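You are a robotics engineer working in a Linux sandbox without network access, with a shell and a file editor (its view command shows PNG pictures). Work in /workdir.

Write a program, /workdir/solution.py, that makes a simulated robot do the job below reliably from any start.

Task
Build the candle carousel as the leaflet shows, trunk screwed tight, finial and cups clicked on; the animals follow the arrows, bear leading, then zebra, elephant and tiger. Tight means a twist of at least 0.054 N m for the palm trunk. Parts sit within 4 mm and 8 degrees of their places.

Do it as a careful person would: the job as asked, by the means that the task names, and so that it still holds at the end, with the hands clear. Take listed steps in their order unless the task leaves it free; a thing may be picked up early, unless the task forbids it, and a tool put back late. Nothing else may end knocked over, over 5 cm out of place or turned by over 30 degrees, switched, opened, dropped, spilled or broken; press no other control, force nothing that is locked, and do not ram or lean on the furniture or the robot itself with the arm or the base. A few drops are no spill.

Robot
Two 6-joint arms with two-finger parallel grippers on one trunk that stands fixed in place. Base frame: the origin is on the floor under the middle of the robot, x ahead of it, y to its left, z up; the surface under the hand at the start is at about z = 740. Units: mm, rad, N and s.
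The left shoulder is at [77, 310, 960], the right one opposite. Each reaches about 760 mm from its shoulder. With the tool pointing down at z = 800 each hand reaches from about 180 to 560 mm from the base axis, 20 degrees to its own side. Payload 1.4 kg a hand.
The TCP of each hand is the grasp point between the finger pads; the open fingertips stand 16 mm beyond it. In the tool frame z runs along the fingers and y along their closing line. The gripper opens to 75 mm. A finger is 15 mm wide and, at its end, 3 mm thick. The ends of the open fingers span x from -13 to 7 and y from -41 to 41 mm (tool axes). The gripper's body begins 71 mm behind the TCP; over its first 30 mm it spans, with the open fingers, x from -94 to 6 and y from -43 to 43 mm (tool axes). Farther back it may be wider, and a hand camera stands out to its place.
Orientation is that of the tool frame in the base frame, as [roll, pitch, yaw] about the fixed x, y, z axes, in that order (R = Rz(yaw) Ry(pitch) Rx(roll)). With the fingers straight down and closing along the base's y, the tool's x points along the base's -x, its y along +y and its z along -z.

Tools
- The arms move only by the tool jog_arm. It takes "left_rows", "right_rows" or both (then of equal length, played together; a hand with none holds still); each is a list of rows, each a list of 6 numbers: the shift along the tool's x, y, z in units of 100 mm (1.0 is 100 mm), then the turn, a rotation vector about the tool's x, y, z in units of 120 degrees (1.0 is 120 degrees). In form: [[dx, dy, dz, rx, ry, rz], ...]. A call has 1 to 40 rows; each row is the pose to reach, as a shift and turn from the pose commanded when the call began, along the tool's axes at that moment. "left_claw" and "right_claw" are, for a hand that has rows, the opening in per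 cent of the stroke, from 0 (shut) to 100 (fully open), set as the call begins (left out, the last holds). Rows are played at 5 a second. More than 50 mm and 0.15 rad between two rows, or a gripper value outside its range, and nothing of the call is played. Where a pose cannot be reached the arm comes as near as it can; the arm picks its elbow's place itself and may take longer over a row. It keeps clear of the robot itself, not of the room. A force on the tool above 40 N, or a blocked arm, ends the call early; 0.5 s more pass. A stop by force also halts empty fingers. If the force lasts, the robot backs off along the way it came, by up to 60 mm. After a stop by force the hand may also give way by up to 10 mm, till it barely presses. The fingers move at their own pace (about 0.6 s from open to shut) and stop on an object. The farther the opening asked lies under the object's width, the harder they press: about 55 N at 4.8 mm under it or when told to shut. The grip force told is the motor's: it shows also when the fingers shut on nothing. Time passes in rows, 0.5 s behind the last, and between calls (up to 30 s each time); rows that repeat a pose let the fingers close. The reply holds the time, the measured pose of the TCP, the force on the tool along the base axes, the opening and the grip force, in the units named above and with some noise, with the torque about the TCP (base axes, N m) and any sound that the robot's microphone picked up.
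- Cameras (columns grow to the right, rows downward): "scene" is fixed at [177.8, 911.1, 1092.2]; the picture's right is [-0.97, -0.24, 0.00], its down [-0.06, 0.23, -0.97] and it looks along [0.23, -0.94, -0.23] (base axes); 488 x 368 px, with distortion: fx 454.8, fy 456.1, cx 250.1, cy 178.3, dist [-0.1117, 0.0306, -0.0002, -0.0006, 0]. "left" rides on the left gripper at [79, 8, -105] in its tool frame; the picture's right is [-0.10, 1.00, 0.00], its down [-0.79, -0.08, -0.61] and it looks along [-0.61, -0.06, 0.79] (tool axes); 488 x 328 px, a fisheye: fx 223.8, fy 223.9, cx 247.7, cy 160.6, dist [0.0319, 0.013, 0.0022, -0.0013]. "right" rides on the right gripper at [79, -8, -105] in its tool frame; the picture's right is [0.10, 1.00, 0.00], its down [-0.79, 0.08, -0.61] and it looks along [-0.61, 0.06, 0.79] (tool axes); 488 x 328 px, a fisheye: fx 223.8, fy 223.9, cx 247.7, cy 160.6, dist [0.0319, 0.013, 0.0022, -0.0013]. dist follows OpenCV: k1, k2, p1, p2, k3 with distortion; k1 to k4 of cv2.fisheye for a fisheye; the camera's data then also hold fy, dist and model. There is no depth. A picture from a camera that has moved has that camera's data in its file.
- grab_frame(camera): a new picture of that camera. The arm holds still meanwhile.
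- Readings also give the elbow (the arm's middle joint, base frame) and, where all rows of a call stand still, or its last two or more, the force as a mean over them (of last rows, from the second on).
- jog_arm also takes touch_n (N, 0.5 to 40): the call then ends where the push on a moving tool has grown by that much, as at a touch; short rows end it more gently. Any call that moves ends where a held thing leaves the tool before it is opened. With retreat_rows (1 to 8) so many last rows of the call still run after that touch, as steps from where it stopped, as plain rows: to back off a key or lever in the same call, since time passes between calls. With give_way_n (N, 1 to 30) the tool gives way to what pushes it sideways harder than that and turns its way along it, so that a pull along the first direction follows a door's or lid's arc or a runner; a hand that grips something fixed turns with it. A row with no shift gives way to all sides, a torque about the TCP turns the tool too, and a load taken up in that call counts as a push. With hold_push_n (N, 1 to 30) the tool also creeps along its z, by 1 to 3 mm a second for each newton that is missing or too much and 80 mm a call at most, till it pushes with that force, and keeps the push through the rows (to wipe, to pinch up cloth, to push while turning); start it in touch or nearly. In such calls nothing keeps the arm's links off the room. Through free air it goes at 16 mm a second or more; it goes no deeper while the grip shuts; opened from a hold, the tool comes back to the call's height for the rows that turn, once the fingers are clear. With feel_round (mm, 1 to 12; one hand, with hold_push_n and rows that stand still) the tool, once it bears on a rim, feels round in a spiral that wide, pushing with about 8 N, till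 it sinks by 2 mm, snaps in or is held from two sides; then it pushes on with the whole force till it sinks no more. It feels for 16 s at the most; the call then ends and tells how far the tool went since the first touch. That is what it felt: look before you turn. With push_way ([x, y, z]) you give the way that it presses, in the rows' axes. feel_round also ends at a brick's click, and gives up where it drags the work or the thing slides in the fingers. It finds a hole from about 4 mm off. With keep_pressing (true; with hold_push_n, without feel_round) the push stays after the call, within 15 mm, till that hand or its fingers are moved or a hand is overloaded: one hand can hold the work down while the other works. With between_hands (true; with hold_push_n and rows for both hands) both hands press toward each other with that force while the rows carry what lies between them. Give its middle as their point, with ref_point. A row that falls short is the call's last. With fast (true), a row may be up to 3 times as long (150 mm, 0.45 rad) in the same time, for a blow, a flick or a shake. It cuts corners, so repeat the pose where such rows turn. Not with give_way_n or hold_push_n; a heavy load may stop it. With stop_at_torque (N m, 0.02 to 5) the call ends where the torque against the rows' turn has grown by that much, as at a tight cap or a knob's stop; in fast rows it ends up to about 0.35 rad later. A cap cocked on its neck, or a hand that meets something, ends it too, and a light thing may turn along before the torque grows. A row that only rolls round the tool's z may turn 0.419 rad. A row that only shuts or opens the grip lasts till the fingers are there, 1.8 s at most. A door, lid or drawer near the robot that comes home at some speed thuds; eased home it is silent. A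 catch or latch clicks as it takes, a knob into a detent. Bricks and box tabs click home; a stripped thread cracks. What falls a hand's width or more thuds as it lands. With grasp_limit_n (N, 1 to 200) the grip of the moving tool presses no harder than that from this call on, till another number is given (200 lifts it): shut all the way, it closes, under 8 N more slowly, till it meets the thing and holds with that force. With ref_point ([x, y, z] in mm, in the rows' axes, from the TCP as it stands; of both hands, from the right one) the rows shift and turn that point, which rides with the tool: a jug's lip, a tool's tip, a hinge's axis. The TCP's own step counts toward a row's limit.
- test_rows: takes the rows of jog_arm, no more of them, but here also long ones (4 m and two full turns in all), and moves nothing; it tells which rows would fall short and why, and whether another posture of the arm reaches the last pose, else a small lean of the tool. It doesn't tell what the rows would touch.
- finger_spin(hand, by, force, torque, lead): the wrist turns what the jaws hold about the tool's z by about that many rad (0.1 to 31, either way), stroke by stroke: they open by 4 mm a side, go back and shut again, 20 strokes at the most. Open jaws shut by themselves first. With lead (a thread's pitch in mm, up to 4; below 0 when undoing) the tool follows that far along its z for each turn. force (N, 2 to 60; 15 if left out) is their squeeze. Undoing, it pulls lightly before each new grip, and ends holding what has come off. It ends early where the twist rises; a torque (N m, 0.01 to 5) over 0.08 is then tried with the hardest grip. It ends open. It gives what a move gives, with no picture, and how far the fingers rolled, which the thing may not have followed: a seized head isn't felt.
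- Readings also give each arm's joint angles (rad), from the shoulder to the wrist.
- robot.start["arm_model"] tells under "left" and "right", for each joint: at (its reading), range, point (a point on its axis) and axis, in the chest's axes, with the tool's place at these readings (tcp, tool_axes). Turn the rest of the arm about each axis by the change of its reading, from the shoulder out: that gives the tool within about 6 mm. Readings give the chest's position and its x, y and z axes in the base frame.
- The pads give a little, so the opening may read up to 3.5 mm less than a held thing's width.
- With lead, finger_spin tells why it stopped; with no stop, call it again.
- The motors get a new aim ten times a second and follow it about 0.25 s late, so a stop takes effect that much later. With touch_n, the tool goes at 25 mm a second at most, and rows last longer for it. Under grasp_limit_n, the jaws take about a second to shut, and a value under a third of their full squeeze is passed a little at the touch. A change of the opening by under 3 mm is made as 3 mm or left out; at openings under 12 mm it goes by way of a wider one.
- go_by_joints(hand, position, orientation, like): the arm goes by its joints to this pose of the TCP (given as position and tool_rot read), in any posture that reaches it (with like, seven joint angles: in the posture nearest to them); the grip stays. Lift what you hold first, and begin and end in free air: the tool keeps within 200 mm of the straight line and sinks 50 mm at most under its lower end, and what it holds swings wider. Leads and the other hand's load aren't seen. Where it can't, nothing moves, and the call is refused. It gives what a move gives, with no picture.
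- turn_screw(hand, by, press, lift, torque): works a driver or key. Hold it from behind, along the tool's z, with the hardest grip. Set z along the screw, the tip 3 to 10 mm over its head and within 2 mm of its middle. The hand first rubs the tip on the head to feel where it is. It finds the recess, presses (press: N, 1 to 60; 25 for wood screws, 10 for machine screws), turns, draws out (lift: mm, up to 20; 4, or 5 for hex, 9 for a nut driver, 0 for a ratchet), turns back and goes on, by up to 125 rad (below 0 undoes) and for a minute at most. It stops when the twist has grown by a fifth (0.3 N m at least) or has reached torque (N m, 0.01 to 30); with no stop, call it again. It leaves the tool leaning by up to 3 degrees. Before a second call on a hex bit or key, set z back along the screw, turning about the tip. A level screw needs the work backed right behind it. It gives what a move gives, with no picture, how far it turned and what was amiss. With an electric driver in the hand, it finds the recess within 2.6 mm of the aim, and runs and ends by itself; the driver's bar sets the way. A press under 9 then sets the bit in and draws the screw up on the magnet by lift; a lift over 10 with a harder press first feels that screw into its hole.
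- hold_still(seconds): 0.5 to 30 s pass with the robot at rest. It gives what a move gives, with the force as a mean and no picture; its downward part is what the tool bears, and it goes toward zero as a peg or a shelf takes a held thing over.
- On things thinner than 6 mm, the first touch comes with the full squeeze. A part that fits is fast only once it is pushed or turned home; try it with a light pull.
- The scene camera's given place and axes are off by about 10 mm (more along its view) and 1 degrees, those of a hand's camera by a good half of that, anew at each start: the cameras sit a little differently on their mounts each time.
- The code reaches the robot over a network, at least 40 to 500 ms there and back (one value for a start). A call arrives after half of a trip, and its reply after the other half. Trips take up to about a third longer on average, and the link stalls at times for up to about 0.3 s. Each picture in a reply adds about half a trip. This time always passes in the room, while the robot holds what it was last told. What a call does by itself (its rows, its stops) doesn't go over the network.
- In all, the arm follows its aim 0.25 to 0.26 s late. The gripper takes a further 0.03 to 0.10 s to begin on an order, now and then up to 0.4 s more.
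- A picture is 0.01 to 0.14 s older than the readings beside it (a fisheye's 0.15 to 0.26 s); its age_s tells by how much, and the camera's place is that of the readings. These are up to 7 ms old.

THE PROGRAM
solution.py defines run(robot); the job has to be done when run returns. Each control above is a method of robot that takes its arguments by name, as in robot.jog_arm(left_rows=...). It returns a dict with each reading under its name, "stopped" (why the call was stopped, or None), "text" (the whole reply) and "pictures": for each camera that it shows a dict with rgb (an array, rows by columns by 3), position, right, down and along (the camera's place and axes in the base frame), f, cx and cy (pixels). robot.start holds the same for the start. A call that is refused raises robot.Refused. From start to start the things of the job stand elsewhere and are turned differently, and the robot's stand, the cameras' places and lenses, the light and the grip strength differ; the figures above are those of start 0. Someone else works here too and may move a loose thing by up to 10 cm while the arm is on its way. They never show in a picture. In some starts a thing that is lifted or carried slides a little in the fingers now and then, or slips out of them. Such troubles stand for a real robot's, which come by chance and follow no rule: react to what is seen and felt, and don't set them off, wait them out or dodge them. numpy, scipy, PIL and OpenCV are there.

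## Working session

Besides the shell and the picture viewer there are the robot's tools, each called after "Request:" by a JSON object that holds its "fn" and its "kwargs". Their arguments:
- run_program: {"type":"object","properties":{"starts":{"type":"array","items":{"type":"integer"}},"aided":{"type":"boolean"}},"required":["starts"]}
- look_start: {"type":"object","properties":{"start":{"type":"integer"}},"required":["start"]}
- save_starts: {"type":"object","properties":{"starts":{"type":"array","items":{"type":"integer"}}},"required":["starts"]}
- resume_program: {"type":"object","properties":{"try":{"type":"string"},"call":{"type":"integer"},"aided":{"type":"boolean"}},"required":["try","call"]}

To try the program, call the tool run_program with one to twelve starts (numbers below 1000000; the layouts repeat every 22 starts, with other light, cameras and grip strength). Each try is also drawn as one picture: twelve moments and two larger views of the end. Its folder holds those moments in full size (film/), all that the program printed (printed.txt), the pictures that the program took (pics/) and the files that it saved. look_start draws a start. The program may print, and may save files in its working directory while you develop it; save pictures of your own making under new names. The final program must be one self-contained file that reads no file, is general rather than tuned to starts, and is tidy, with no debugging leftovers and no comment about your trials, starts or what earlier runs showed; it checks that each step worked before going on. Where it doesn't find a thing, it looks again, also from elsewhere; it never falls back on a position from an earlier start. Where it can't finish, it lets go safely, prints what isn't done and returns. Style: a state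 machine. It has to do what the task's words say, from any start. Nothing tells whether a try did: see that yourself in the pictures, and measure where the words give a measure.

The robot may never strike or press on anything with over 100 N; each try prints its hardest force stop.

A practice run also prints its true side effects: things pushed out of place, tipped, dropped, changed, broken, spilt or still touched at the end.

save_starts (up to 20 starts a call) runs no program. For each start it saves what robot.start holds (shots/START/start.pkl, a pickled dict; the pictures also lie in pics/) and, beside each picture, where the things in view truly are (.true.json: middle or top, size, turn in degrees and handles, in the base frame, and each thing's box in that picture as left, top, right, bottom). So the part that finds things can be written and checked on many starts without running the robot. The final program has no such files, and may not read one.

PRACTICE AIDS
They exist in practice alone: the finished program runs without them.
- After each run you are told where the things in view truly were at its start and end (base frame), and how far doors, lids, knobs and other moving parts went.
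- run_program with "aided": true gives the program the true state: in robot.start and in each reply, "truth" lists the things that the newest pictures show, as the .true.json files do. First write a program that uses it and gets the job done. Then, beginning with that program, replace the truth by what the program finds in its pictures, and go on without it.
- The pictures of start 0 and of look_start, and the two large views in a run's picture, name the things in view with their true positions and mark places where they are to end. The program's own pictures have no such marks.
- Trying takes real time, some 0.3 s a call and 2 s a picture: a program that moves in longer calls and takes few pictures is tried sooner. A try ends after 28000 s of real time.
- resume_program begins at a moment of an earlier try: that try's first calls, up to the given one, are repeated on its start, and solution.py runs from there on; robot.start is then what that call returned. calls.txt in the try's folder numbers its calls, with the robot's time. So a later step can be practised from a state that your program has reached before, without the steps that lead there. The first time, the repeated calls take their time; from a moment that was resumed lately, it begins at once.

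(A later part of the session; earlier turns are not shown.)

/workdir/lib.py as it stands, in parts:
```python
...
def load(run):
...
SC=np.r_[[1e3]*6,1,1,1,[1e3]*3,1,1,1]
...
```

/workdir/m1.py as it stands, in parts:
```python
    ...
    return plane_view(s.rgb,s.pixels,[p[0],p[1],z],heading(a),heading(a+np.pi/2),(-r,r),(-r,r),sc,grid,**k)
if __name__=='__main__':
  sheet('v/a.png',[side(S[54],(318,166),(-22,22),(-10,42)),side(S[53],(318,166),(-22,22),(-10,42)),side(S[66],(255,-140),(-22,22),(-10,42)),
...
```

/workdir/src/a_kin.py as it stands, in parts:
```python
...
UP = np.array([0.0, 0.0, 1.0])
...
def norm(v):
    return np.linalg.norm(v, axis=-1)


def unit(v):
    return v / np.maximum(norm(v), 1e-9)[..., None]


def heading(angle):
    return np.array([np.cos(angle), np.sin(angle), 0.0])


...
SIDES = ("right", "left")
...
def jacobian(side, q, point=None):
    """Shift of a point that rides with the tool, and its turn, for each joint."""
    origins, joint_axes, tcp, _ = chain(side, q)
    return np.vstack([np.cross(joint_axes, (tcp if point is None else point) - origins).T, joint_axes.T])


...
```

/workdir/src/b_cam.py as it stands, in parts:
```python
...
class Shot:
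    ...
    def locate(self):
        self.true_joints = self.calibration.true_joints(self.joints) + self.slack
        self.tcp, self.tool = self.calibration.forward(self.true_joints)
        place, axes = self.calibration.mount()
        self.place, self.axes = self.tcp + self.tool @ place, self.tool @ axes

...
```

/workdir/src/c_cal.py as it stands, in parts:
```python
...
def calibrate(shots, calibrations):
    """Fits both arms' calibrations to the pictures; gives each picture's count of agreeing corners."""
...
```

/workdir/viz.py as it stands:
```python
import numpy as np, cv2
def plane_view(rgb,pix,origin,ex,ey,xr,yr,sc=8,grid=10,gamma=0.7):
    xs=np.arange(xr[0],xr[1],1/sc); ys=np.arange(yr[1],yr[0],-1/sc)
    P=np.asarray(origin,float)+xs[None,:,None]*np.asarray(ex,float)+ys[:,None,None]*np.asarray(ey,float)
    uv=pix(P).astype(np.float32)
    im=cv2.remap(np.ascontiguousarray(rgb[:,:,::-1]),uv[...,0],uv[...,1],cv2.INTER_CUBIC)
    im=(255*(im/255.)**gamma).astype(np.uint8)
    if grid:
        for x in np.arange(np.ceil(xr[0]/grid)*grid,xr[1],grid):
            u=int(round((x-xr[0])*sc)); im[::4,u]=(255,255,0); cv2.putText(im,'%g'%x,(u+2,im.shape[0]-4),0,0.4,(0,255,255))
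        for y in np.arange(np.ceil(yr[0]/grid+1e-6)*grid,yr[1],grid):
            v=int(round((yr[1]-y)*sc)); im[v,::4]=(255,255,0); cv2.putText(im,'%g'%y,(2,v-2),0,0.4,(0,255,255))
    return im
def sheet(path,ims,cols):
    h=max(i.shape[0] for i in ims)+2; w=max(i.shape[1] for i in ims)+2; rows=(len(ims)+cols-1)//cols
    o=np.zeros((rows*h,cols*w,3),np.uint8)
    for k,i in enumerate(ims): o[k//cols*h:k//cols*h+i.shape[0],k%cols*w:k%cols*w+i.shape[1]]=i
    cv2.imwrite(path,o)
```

Request:
{"fn": "run_program", "kwargs": {"starts": [3], "aided": true}}

```text
start 3: the program ran to its end; ended at 247 s after 198 calls; force stops 0; side effects: none; picture: runs/010_start3/film.png
truly, at the start (base frame, mm): carousel base middle [562.0, -134.0, 770.0], turned -179.0 degrees; brass collar middle [350.0, -154.0, 748.0], turned 176.0 degrees; carousel turntable middle [627.0, -386.0, 761.0], turned -66.0 degrees; wooden tiger middle [438.0, 146.0, 758.0], turned 133.0 degrees; wooden elephant middle [342.0, 52.0, 760.0], turned -77.0 degrees; wooden zebra middle [423.0, -130.0, 763.0], turned 58.0 degrees; wooden bear middle [399.0, -275.0, 758.0], turned 110.0 degrees; palm crown middle [346.0, -383.0, 751.0], turned -70.0 degrees; carousel fan middle [478.0, -410.0, 754.0], turned 100.0 degrees; thin red candle middle [443.0, 60.0, 779.0], turned 90.0 degrees; thin red candle middle [493.0, 60.0, 779.0], turned 90.0 degrees; thin red candle middle [543.0, 60.0, 779.0], turned 90.0 degrees; thin red candle middle [593.0, 60.0, 779.0], turned 90.0 degrees; palm trunk middle [648.0, 10.0, 813.0], turned 90.0 degrees; brass finial middle [659.0, 106.0, 750.0], turned -18.0 degrees; candle cup middle [384.0, -41.0, 755.0], turned -65.0 degrees
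truly, at the end (base frame, mm): carousel base middle [557.0, -162.0, 770.0], turned -170.0 degrees; brass collar middle [350.0, -154.0, 748.0], turned 176.0 degrees; carousel turntable middle [627.0, -386.0, 761.0], turned -66.0 degrees; wooden tiger middle [438.0, 146.0, 758.0], turned 133.0 degrees; wooden elephant middle [342.0, 52.0, 760.0], turned -77.0 degrees; wooden zebra middle [423.0, -130.0, 763.0], turned 58.0 degrees; wooden bear middle [399.0, -275.0, 758.0], turned 110.0 degrees; palm crown middle [346.0, -383.0, 751.0], turned -70.0 degrees; carousel fan middle [478.0, -410.0, 754.0], turned 100.0 degrees; thin red candle middle [443.0, 60.0, 779.0], turned 90.0 degrees; thin red candle middle [493.0, 60.0, 779.0], turned 90.0 degrees; thin red candle middle [543.0, 60.0, 779.0], turned 90.0 degrees; thin red candle middle [593.0, 60.0, 779.0], turned 90.0 degrees; palm trunk middle [648.0, 10.0, 813.0], turned 90.0 degrees; brass finial middle [659.0, 106.0, 750.0], turned -18.0 degrees; candle cup middle [384.0, -41.0, 755.0], turned -65.0 degrees
   2.    0.3   1.    1.5]
MARK cal 60
fan -15 0 unreachable [np.float64(527.5906354965363), np.float64(-415.
turntable -10 25 unreachable [ 663.9 -384.6  818.5] 0.4619108232951703 [-0.1 
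w 5.5 51.7
0 [0.6 1.1 0.4] F [1.  1.2 0.3] base[562, -134, 770] y-179 T0 []
1 [0.7 0.8 0.8] F [ 0.8  2.6 -0.3] base[562, -134, 770] y-179 T0 []
2 [0.9 0.3 0.7] F [1.6 3.5 0. ] base[562, -134, 770] y-179 T0 []
3 [ 0.9 -0.8  0.5] F [ 0.9  5.  -0.7] base[562, -134, 770] y-179 T0 []
4 [ 0.8 -1.1  0.9] F [ 1.4  5.3 -0.2] base[562, -134, 770] y-178 T0 []
5 [ 0.3 -2.6  0.7] F [ 3.7  6.3 -0.5] base[562, -135, 770] y-178 T0 []
6 [-0.5 -4.9  0.6] F [1.6 6.  0. ] base[561, -137, 770] y-177 T0 []
7 [-1.1 -8.   0.3] F [-0.4  5.1  0.6] base[560, -139, 770] y-176 T0 []
8 [ -2.2 -11.8   0.4] F [-0.4  6.9 -0.5] base[559, -143, 770] y-175 T0 []
9 [ -2.9 -16.3   0.5] F [-0.2  6.4  0. ] base[558, -147, 770] y-174 T0 []
10 [ -3.6 -20.2   0.5] F [-0.6  5.7  0.5] base[557, -151, 770] y-173 T0 []
11 [ -4.1 -24.3   0.5] F [-1.3  6.3  0.2] base[557, -155, 770] y-172 T0 []
12 [ -4.3 -28.6   0.1] F [-0.9  7.  -0.8] base[557, -159, 770] y-171 T0 []
13 [ -4.  -31.9   0.1] F [-2.4  7.3  0.8] base[557, -162, 770] y-170 T0 []
0 [ 0.   0.9 -0.7] F [-0.8 -0.7  0.5] M [-0.1  0.2  0.4] [  0.5  10.9 -12.2   9.3  -5.7  -1.7]
1 [ 0.  1. -2.] F [-0.3 -0.1 -0.7] M [-0.4  0.2  0. ] [ 0.3 11.2 -9.8  5.6 -5.6  0.5]
2 [ 0.6  0.9 -3.6] F [-1.  -0.3  0.1] M [ 0.2 -0.3  0. ] [ 1.5 10.9 -7.3  4.5 -5.6  0.4]
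3 [ 0.   0.7 -6.3] F [-1.1 -0.5 -0.5] M [0.3 0.  0.2] [ 1.5  7.6 -4.4 -0.1 -5.6  0.4]
4 [-0.6  0.4 -8.8] F [-0.7 -0.6  0.7] M [0.  0.1 0.1] [ 1.5  4.6 -1.1 -5.5 -5.7  0.3]
5 [  0.6   0.8 -10. ] F [-0.7 -0.1  0.1] M [0.  0.5 0.5] [ 1.4  5.9  0.2 -3.1 -5.6  0.5]
6 [  0.7   0.9 -10. ] F [-0.9 -0.5  1.9] M [ 0.4  0.2 -0.3] [ 0.5  9.6  2.3 -8.9 -5.7  0.4]
7 [  0.9   0.9 -10.2] F [-0.9 -0.2  2.3] M [-0.2  0.  -0.2] [  0.8  14.2   1.8 -11.   -5.7   0.1]
8 [  0.8   0.9 -10.4] F [-1.3 -0.3  3.4] M [0.2 0.2 0. ] [  1.3  16.9   4.5 -17.4  -5.6   0.5]
9 [  0.7   0.9 -10.4] F [-0.5  0.8  4.2] M [ 0.   1.  -0.1] [  0.8  21.3   5.4 -22.7  -5.7   0.1]
10 [  1.    1.  -10.5] F [-0.3  0.2  4.6] M [ 0.1  0.1 -0.1] [  0.6  25.8   5.3 -25.   -5.7   0.3]
11 [  1.    0.9 -10.6] F [-1.9 -0.2  6.8] M [0.1 0.6 0.1] [  1.3  29.8   6.4 -30.2  -5.6   0.6]
12 [  1.    0.9 -11.1] F [-2.4 -1.2  6.1] M [-0.5  0.3 -0.1] [  0.7  31.3  10.4 -37.7  -5.7   0.2]
13 [  1.    0.9 -11.2] F [-2.2 -0.5  6.6] M [0.  0.8 0.2] [  0.1  35.1  11.8 -42.9  -5.5   0.7]
```

```bash
cd /workdir && cat > m8.py <<'EOF'
from lib import *
D=pickle.load(open('runs/010_start3/stiff.pkl','rb'))
L=np.array([a-q for a,q,F,M in D]); T=np.array([-jacobian('right',q).T@np.r_[F/1000,M] for a,q,F,M in D])
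for j in range(6):
    for sl in (slice(0,14),slice(14,28)):
        k,b=np.polyfit(L[sl,j],T[sl,j],1); print(j,'K %.1f off %.2f range %.0f'%(k,b,np.ptp(L[sl,j])*1e3),end=' | ')
    print()
S,c=load('010_start3')
n=[i for i,s in enumerate(S) if s.tag=='base'][0]
calibrate(S[:n],[c['right'],c['left']])
for s in S[n:]: s.locate()
for s in SIDES: print((c[s].values*SC).round(1))
pickle.dump(S,open('runs/010_start3/S.pkl','wb'))
print([(i,s.tag) for i,s in enumerate(S) if s.tag!='cal'])
T={'bear':(399,-275,110),'zebra':(423,-130,58),'elephant':(342,52,-77),'tiger':(438,146,133)}
ims=[]
for name,(x,y,yaw) in T.items():
    s=[s for s in S if s.tag==name][0]; ex=heading(np.radians(yaw)); ey=np.cross(UP,ex); sg=np.sign((s.place-[x,y,0])@ey)
    ims.append(plane_view(s.rgb,s.pixels,np.array([x,y,740])+sg*6*ey,ex,UP,(-27,27),(-5,50),13,5))
sheet('v/a.png',ims,2)
EOF
python3 m8.py
```

```text
0 K 82.4 off 0.23 range 39 | 0 K -0.1 off -0.02 range 1 | 
1 K -17.5 off 0.25 range 5 | 1 K 103.0 off -0.80 range 31 | 
2 K -4.2 off 0.68 range 14 | 2 K 61.1 off 0.17 range 24 | 
3 K 10.2 off 0.20 range 42 | 3 K 3.4 off -0.18 range 52 | 
4 K 9.0 off -0.14 range 81 | 4 K -109.8 off -0.63 range 0 | 
5 K 6.5 off -0.02 range 8 | 5 K 21.1 off -0.01 range 2 | 
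[  3.    8.9  -1.7  94.1  12.6 -54.1   6.2   4.4  -3.6   5.6   8.4   7.   -0.3  -0.5  -1.5]
[  0.5  10.1   4.5 -13.3   2.3 -15.7   5.2   2.7 -11.2   1.5  -2.3   1.9   0.3   0.5   1.5]
[(28, 'bear'), (29, 'bear'), (30, 'bear'), (31, 'zebra'), (32, 'zebra'), (33, 'zebra'), (34, 'crown'), (35, 'crown'), (36, 'fan'), (37, 'turntable'), (38, 'cup'), (39, 'cup'), (40, 'elephant'), (41, 'elephant'), (42, 'elephant'), (43, 'tiger'), (44, 'tiger'), (45, 'tiger'), (46, 'trunk'), (47, 'trunk'), (48, 'candle'), (49, 'base'), (50, 'base'), (51, 'base')]
```

View /workdir/v/a.png

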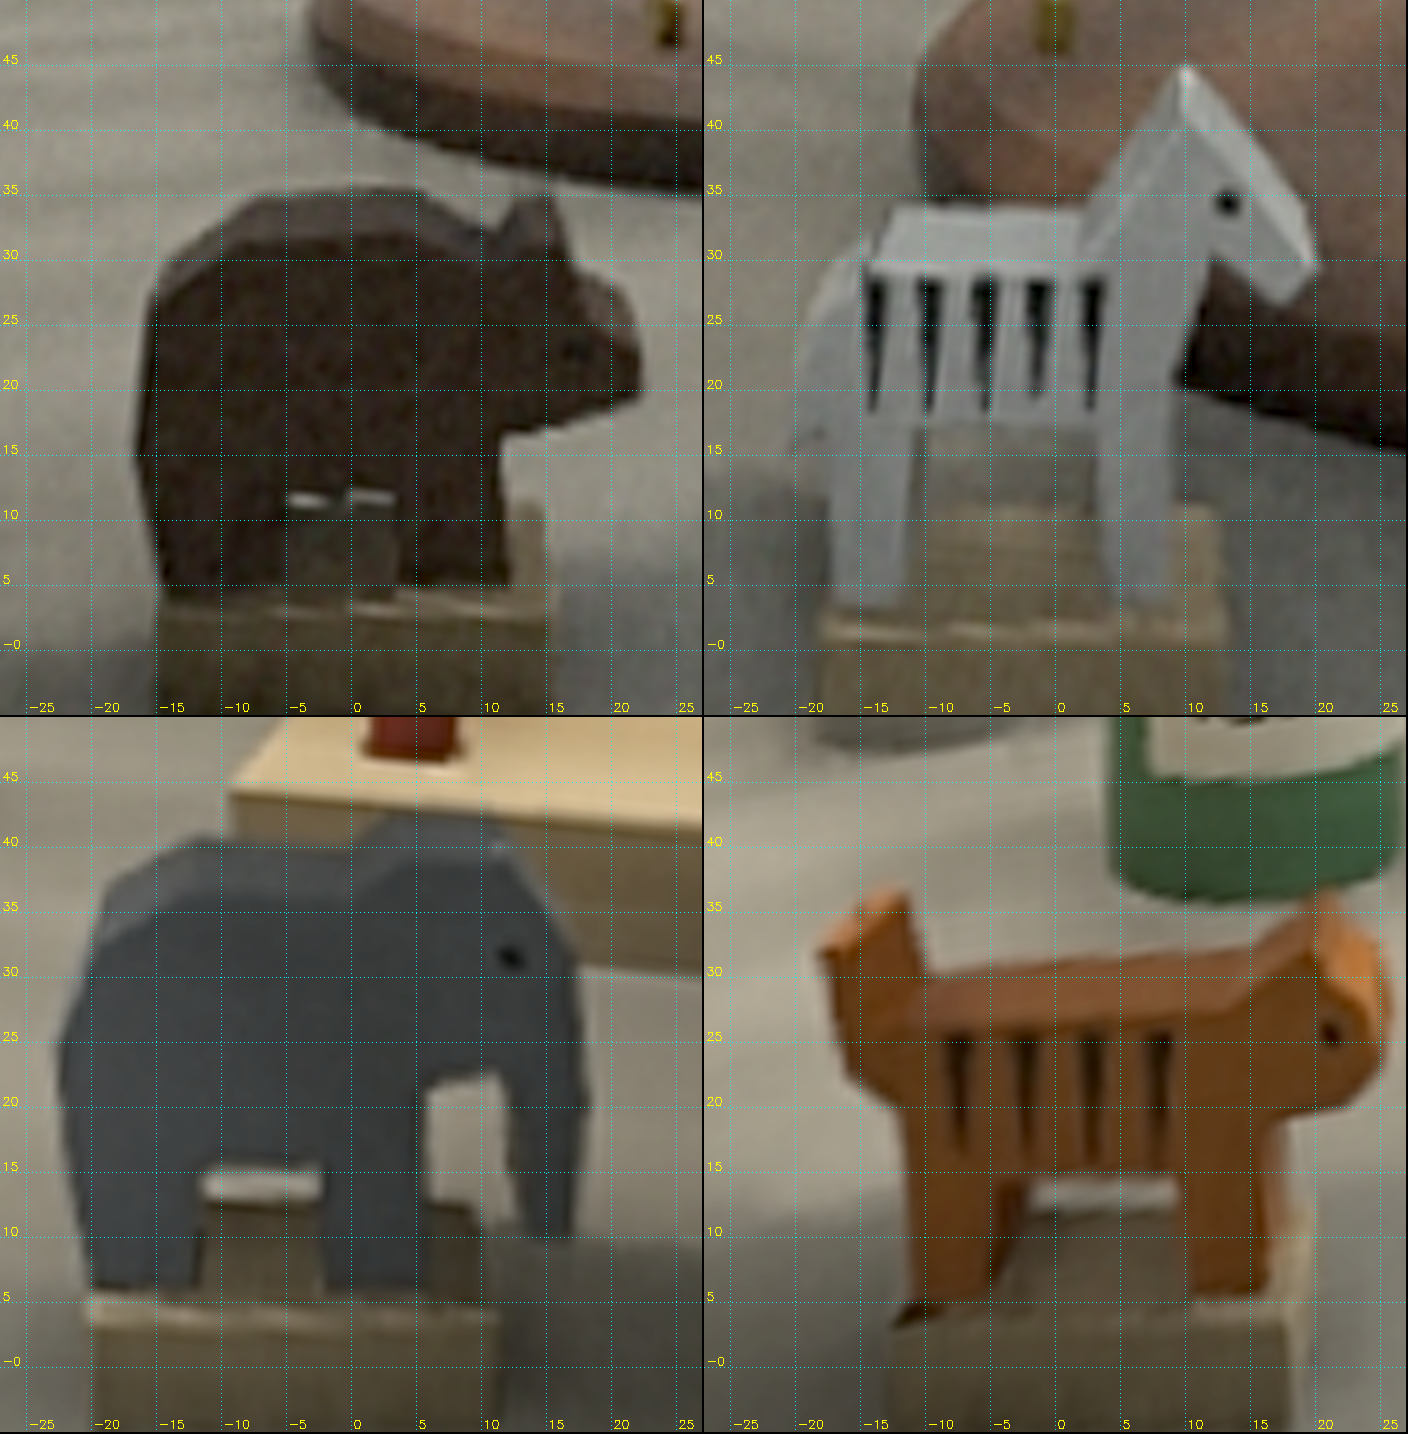

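```bash
cd /workdir && cat > m9.py <<'EOF'
from lib import *
S=pickle.load(open('runs/010_start3/S.pkl','rb'))
def side(s,p,xr,zr,sc=10,grid=5,**k):
    d=np.r_[np.array(p)-s.place[:2],0]; d=unit(d); ex=np.array([d[1],-d[0],0])
    im=plane_view(s.rgb,s.pixels,[p[0],p[1],740],ex,UP,xr,zr,sc,grid,**k)
    el=np.degrees(np.arctan2(s.place[2]-740-np.mean(zr),norm(np.array(p)-s.place[:2])))
    cv2.putText(im,'el %.0f'%el,(30,14),0,0.5,(255,255,255)); return im
def top(s,p,z,r,sc=10,grid=5,yaw=0,**k):
    a=np.radians(yaw)
    return plane_view(s.rgb,s.pixels,[p[0],p[1],z],heading(a),heading(a+np.pi/2),(-r,r),(-r,r),sc,grid,**k)
if __name__=='__main__':
  a=[side(S[46],(648,10),(-18,18),(5,145),7),side(S[47],(648,10),(-18,18),(5,145),7),side(S[48],(443,60),(-18,18),(-10,80),10)]
  sheet('v/t.png',[side(S[39],(384,-41),(-20,20),(-10,38)),side(S[34],(346,-383),(-38,38),(-15,33),9)],1)
  t=cv2.imread('v/t.png'); h=max(x.shape[0] for x in a+[t])
  cv2.imwrite('v/a.png',np.hstack([np.pad(x,((0,h-x.shape[0]),(0,2),(0,0))) for x in a+[t]]))
  sheet('v/b.png',[side(S[36],(478,-410),(-75,75),(-30,45),5,10),side(S[37],(627,-386),(-75,75),(-25,50),5,10),top(S[35],(346,-383),752,45,7),top(S[37],(627,-386),749,63,5,10,-66)],2)
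EOF
python3 m9.py
```

```text
(no output)
```

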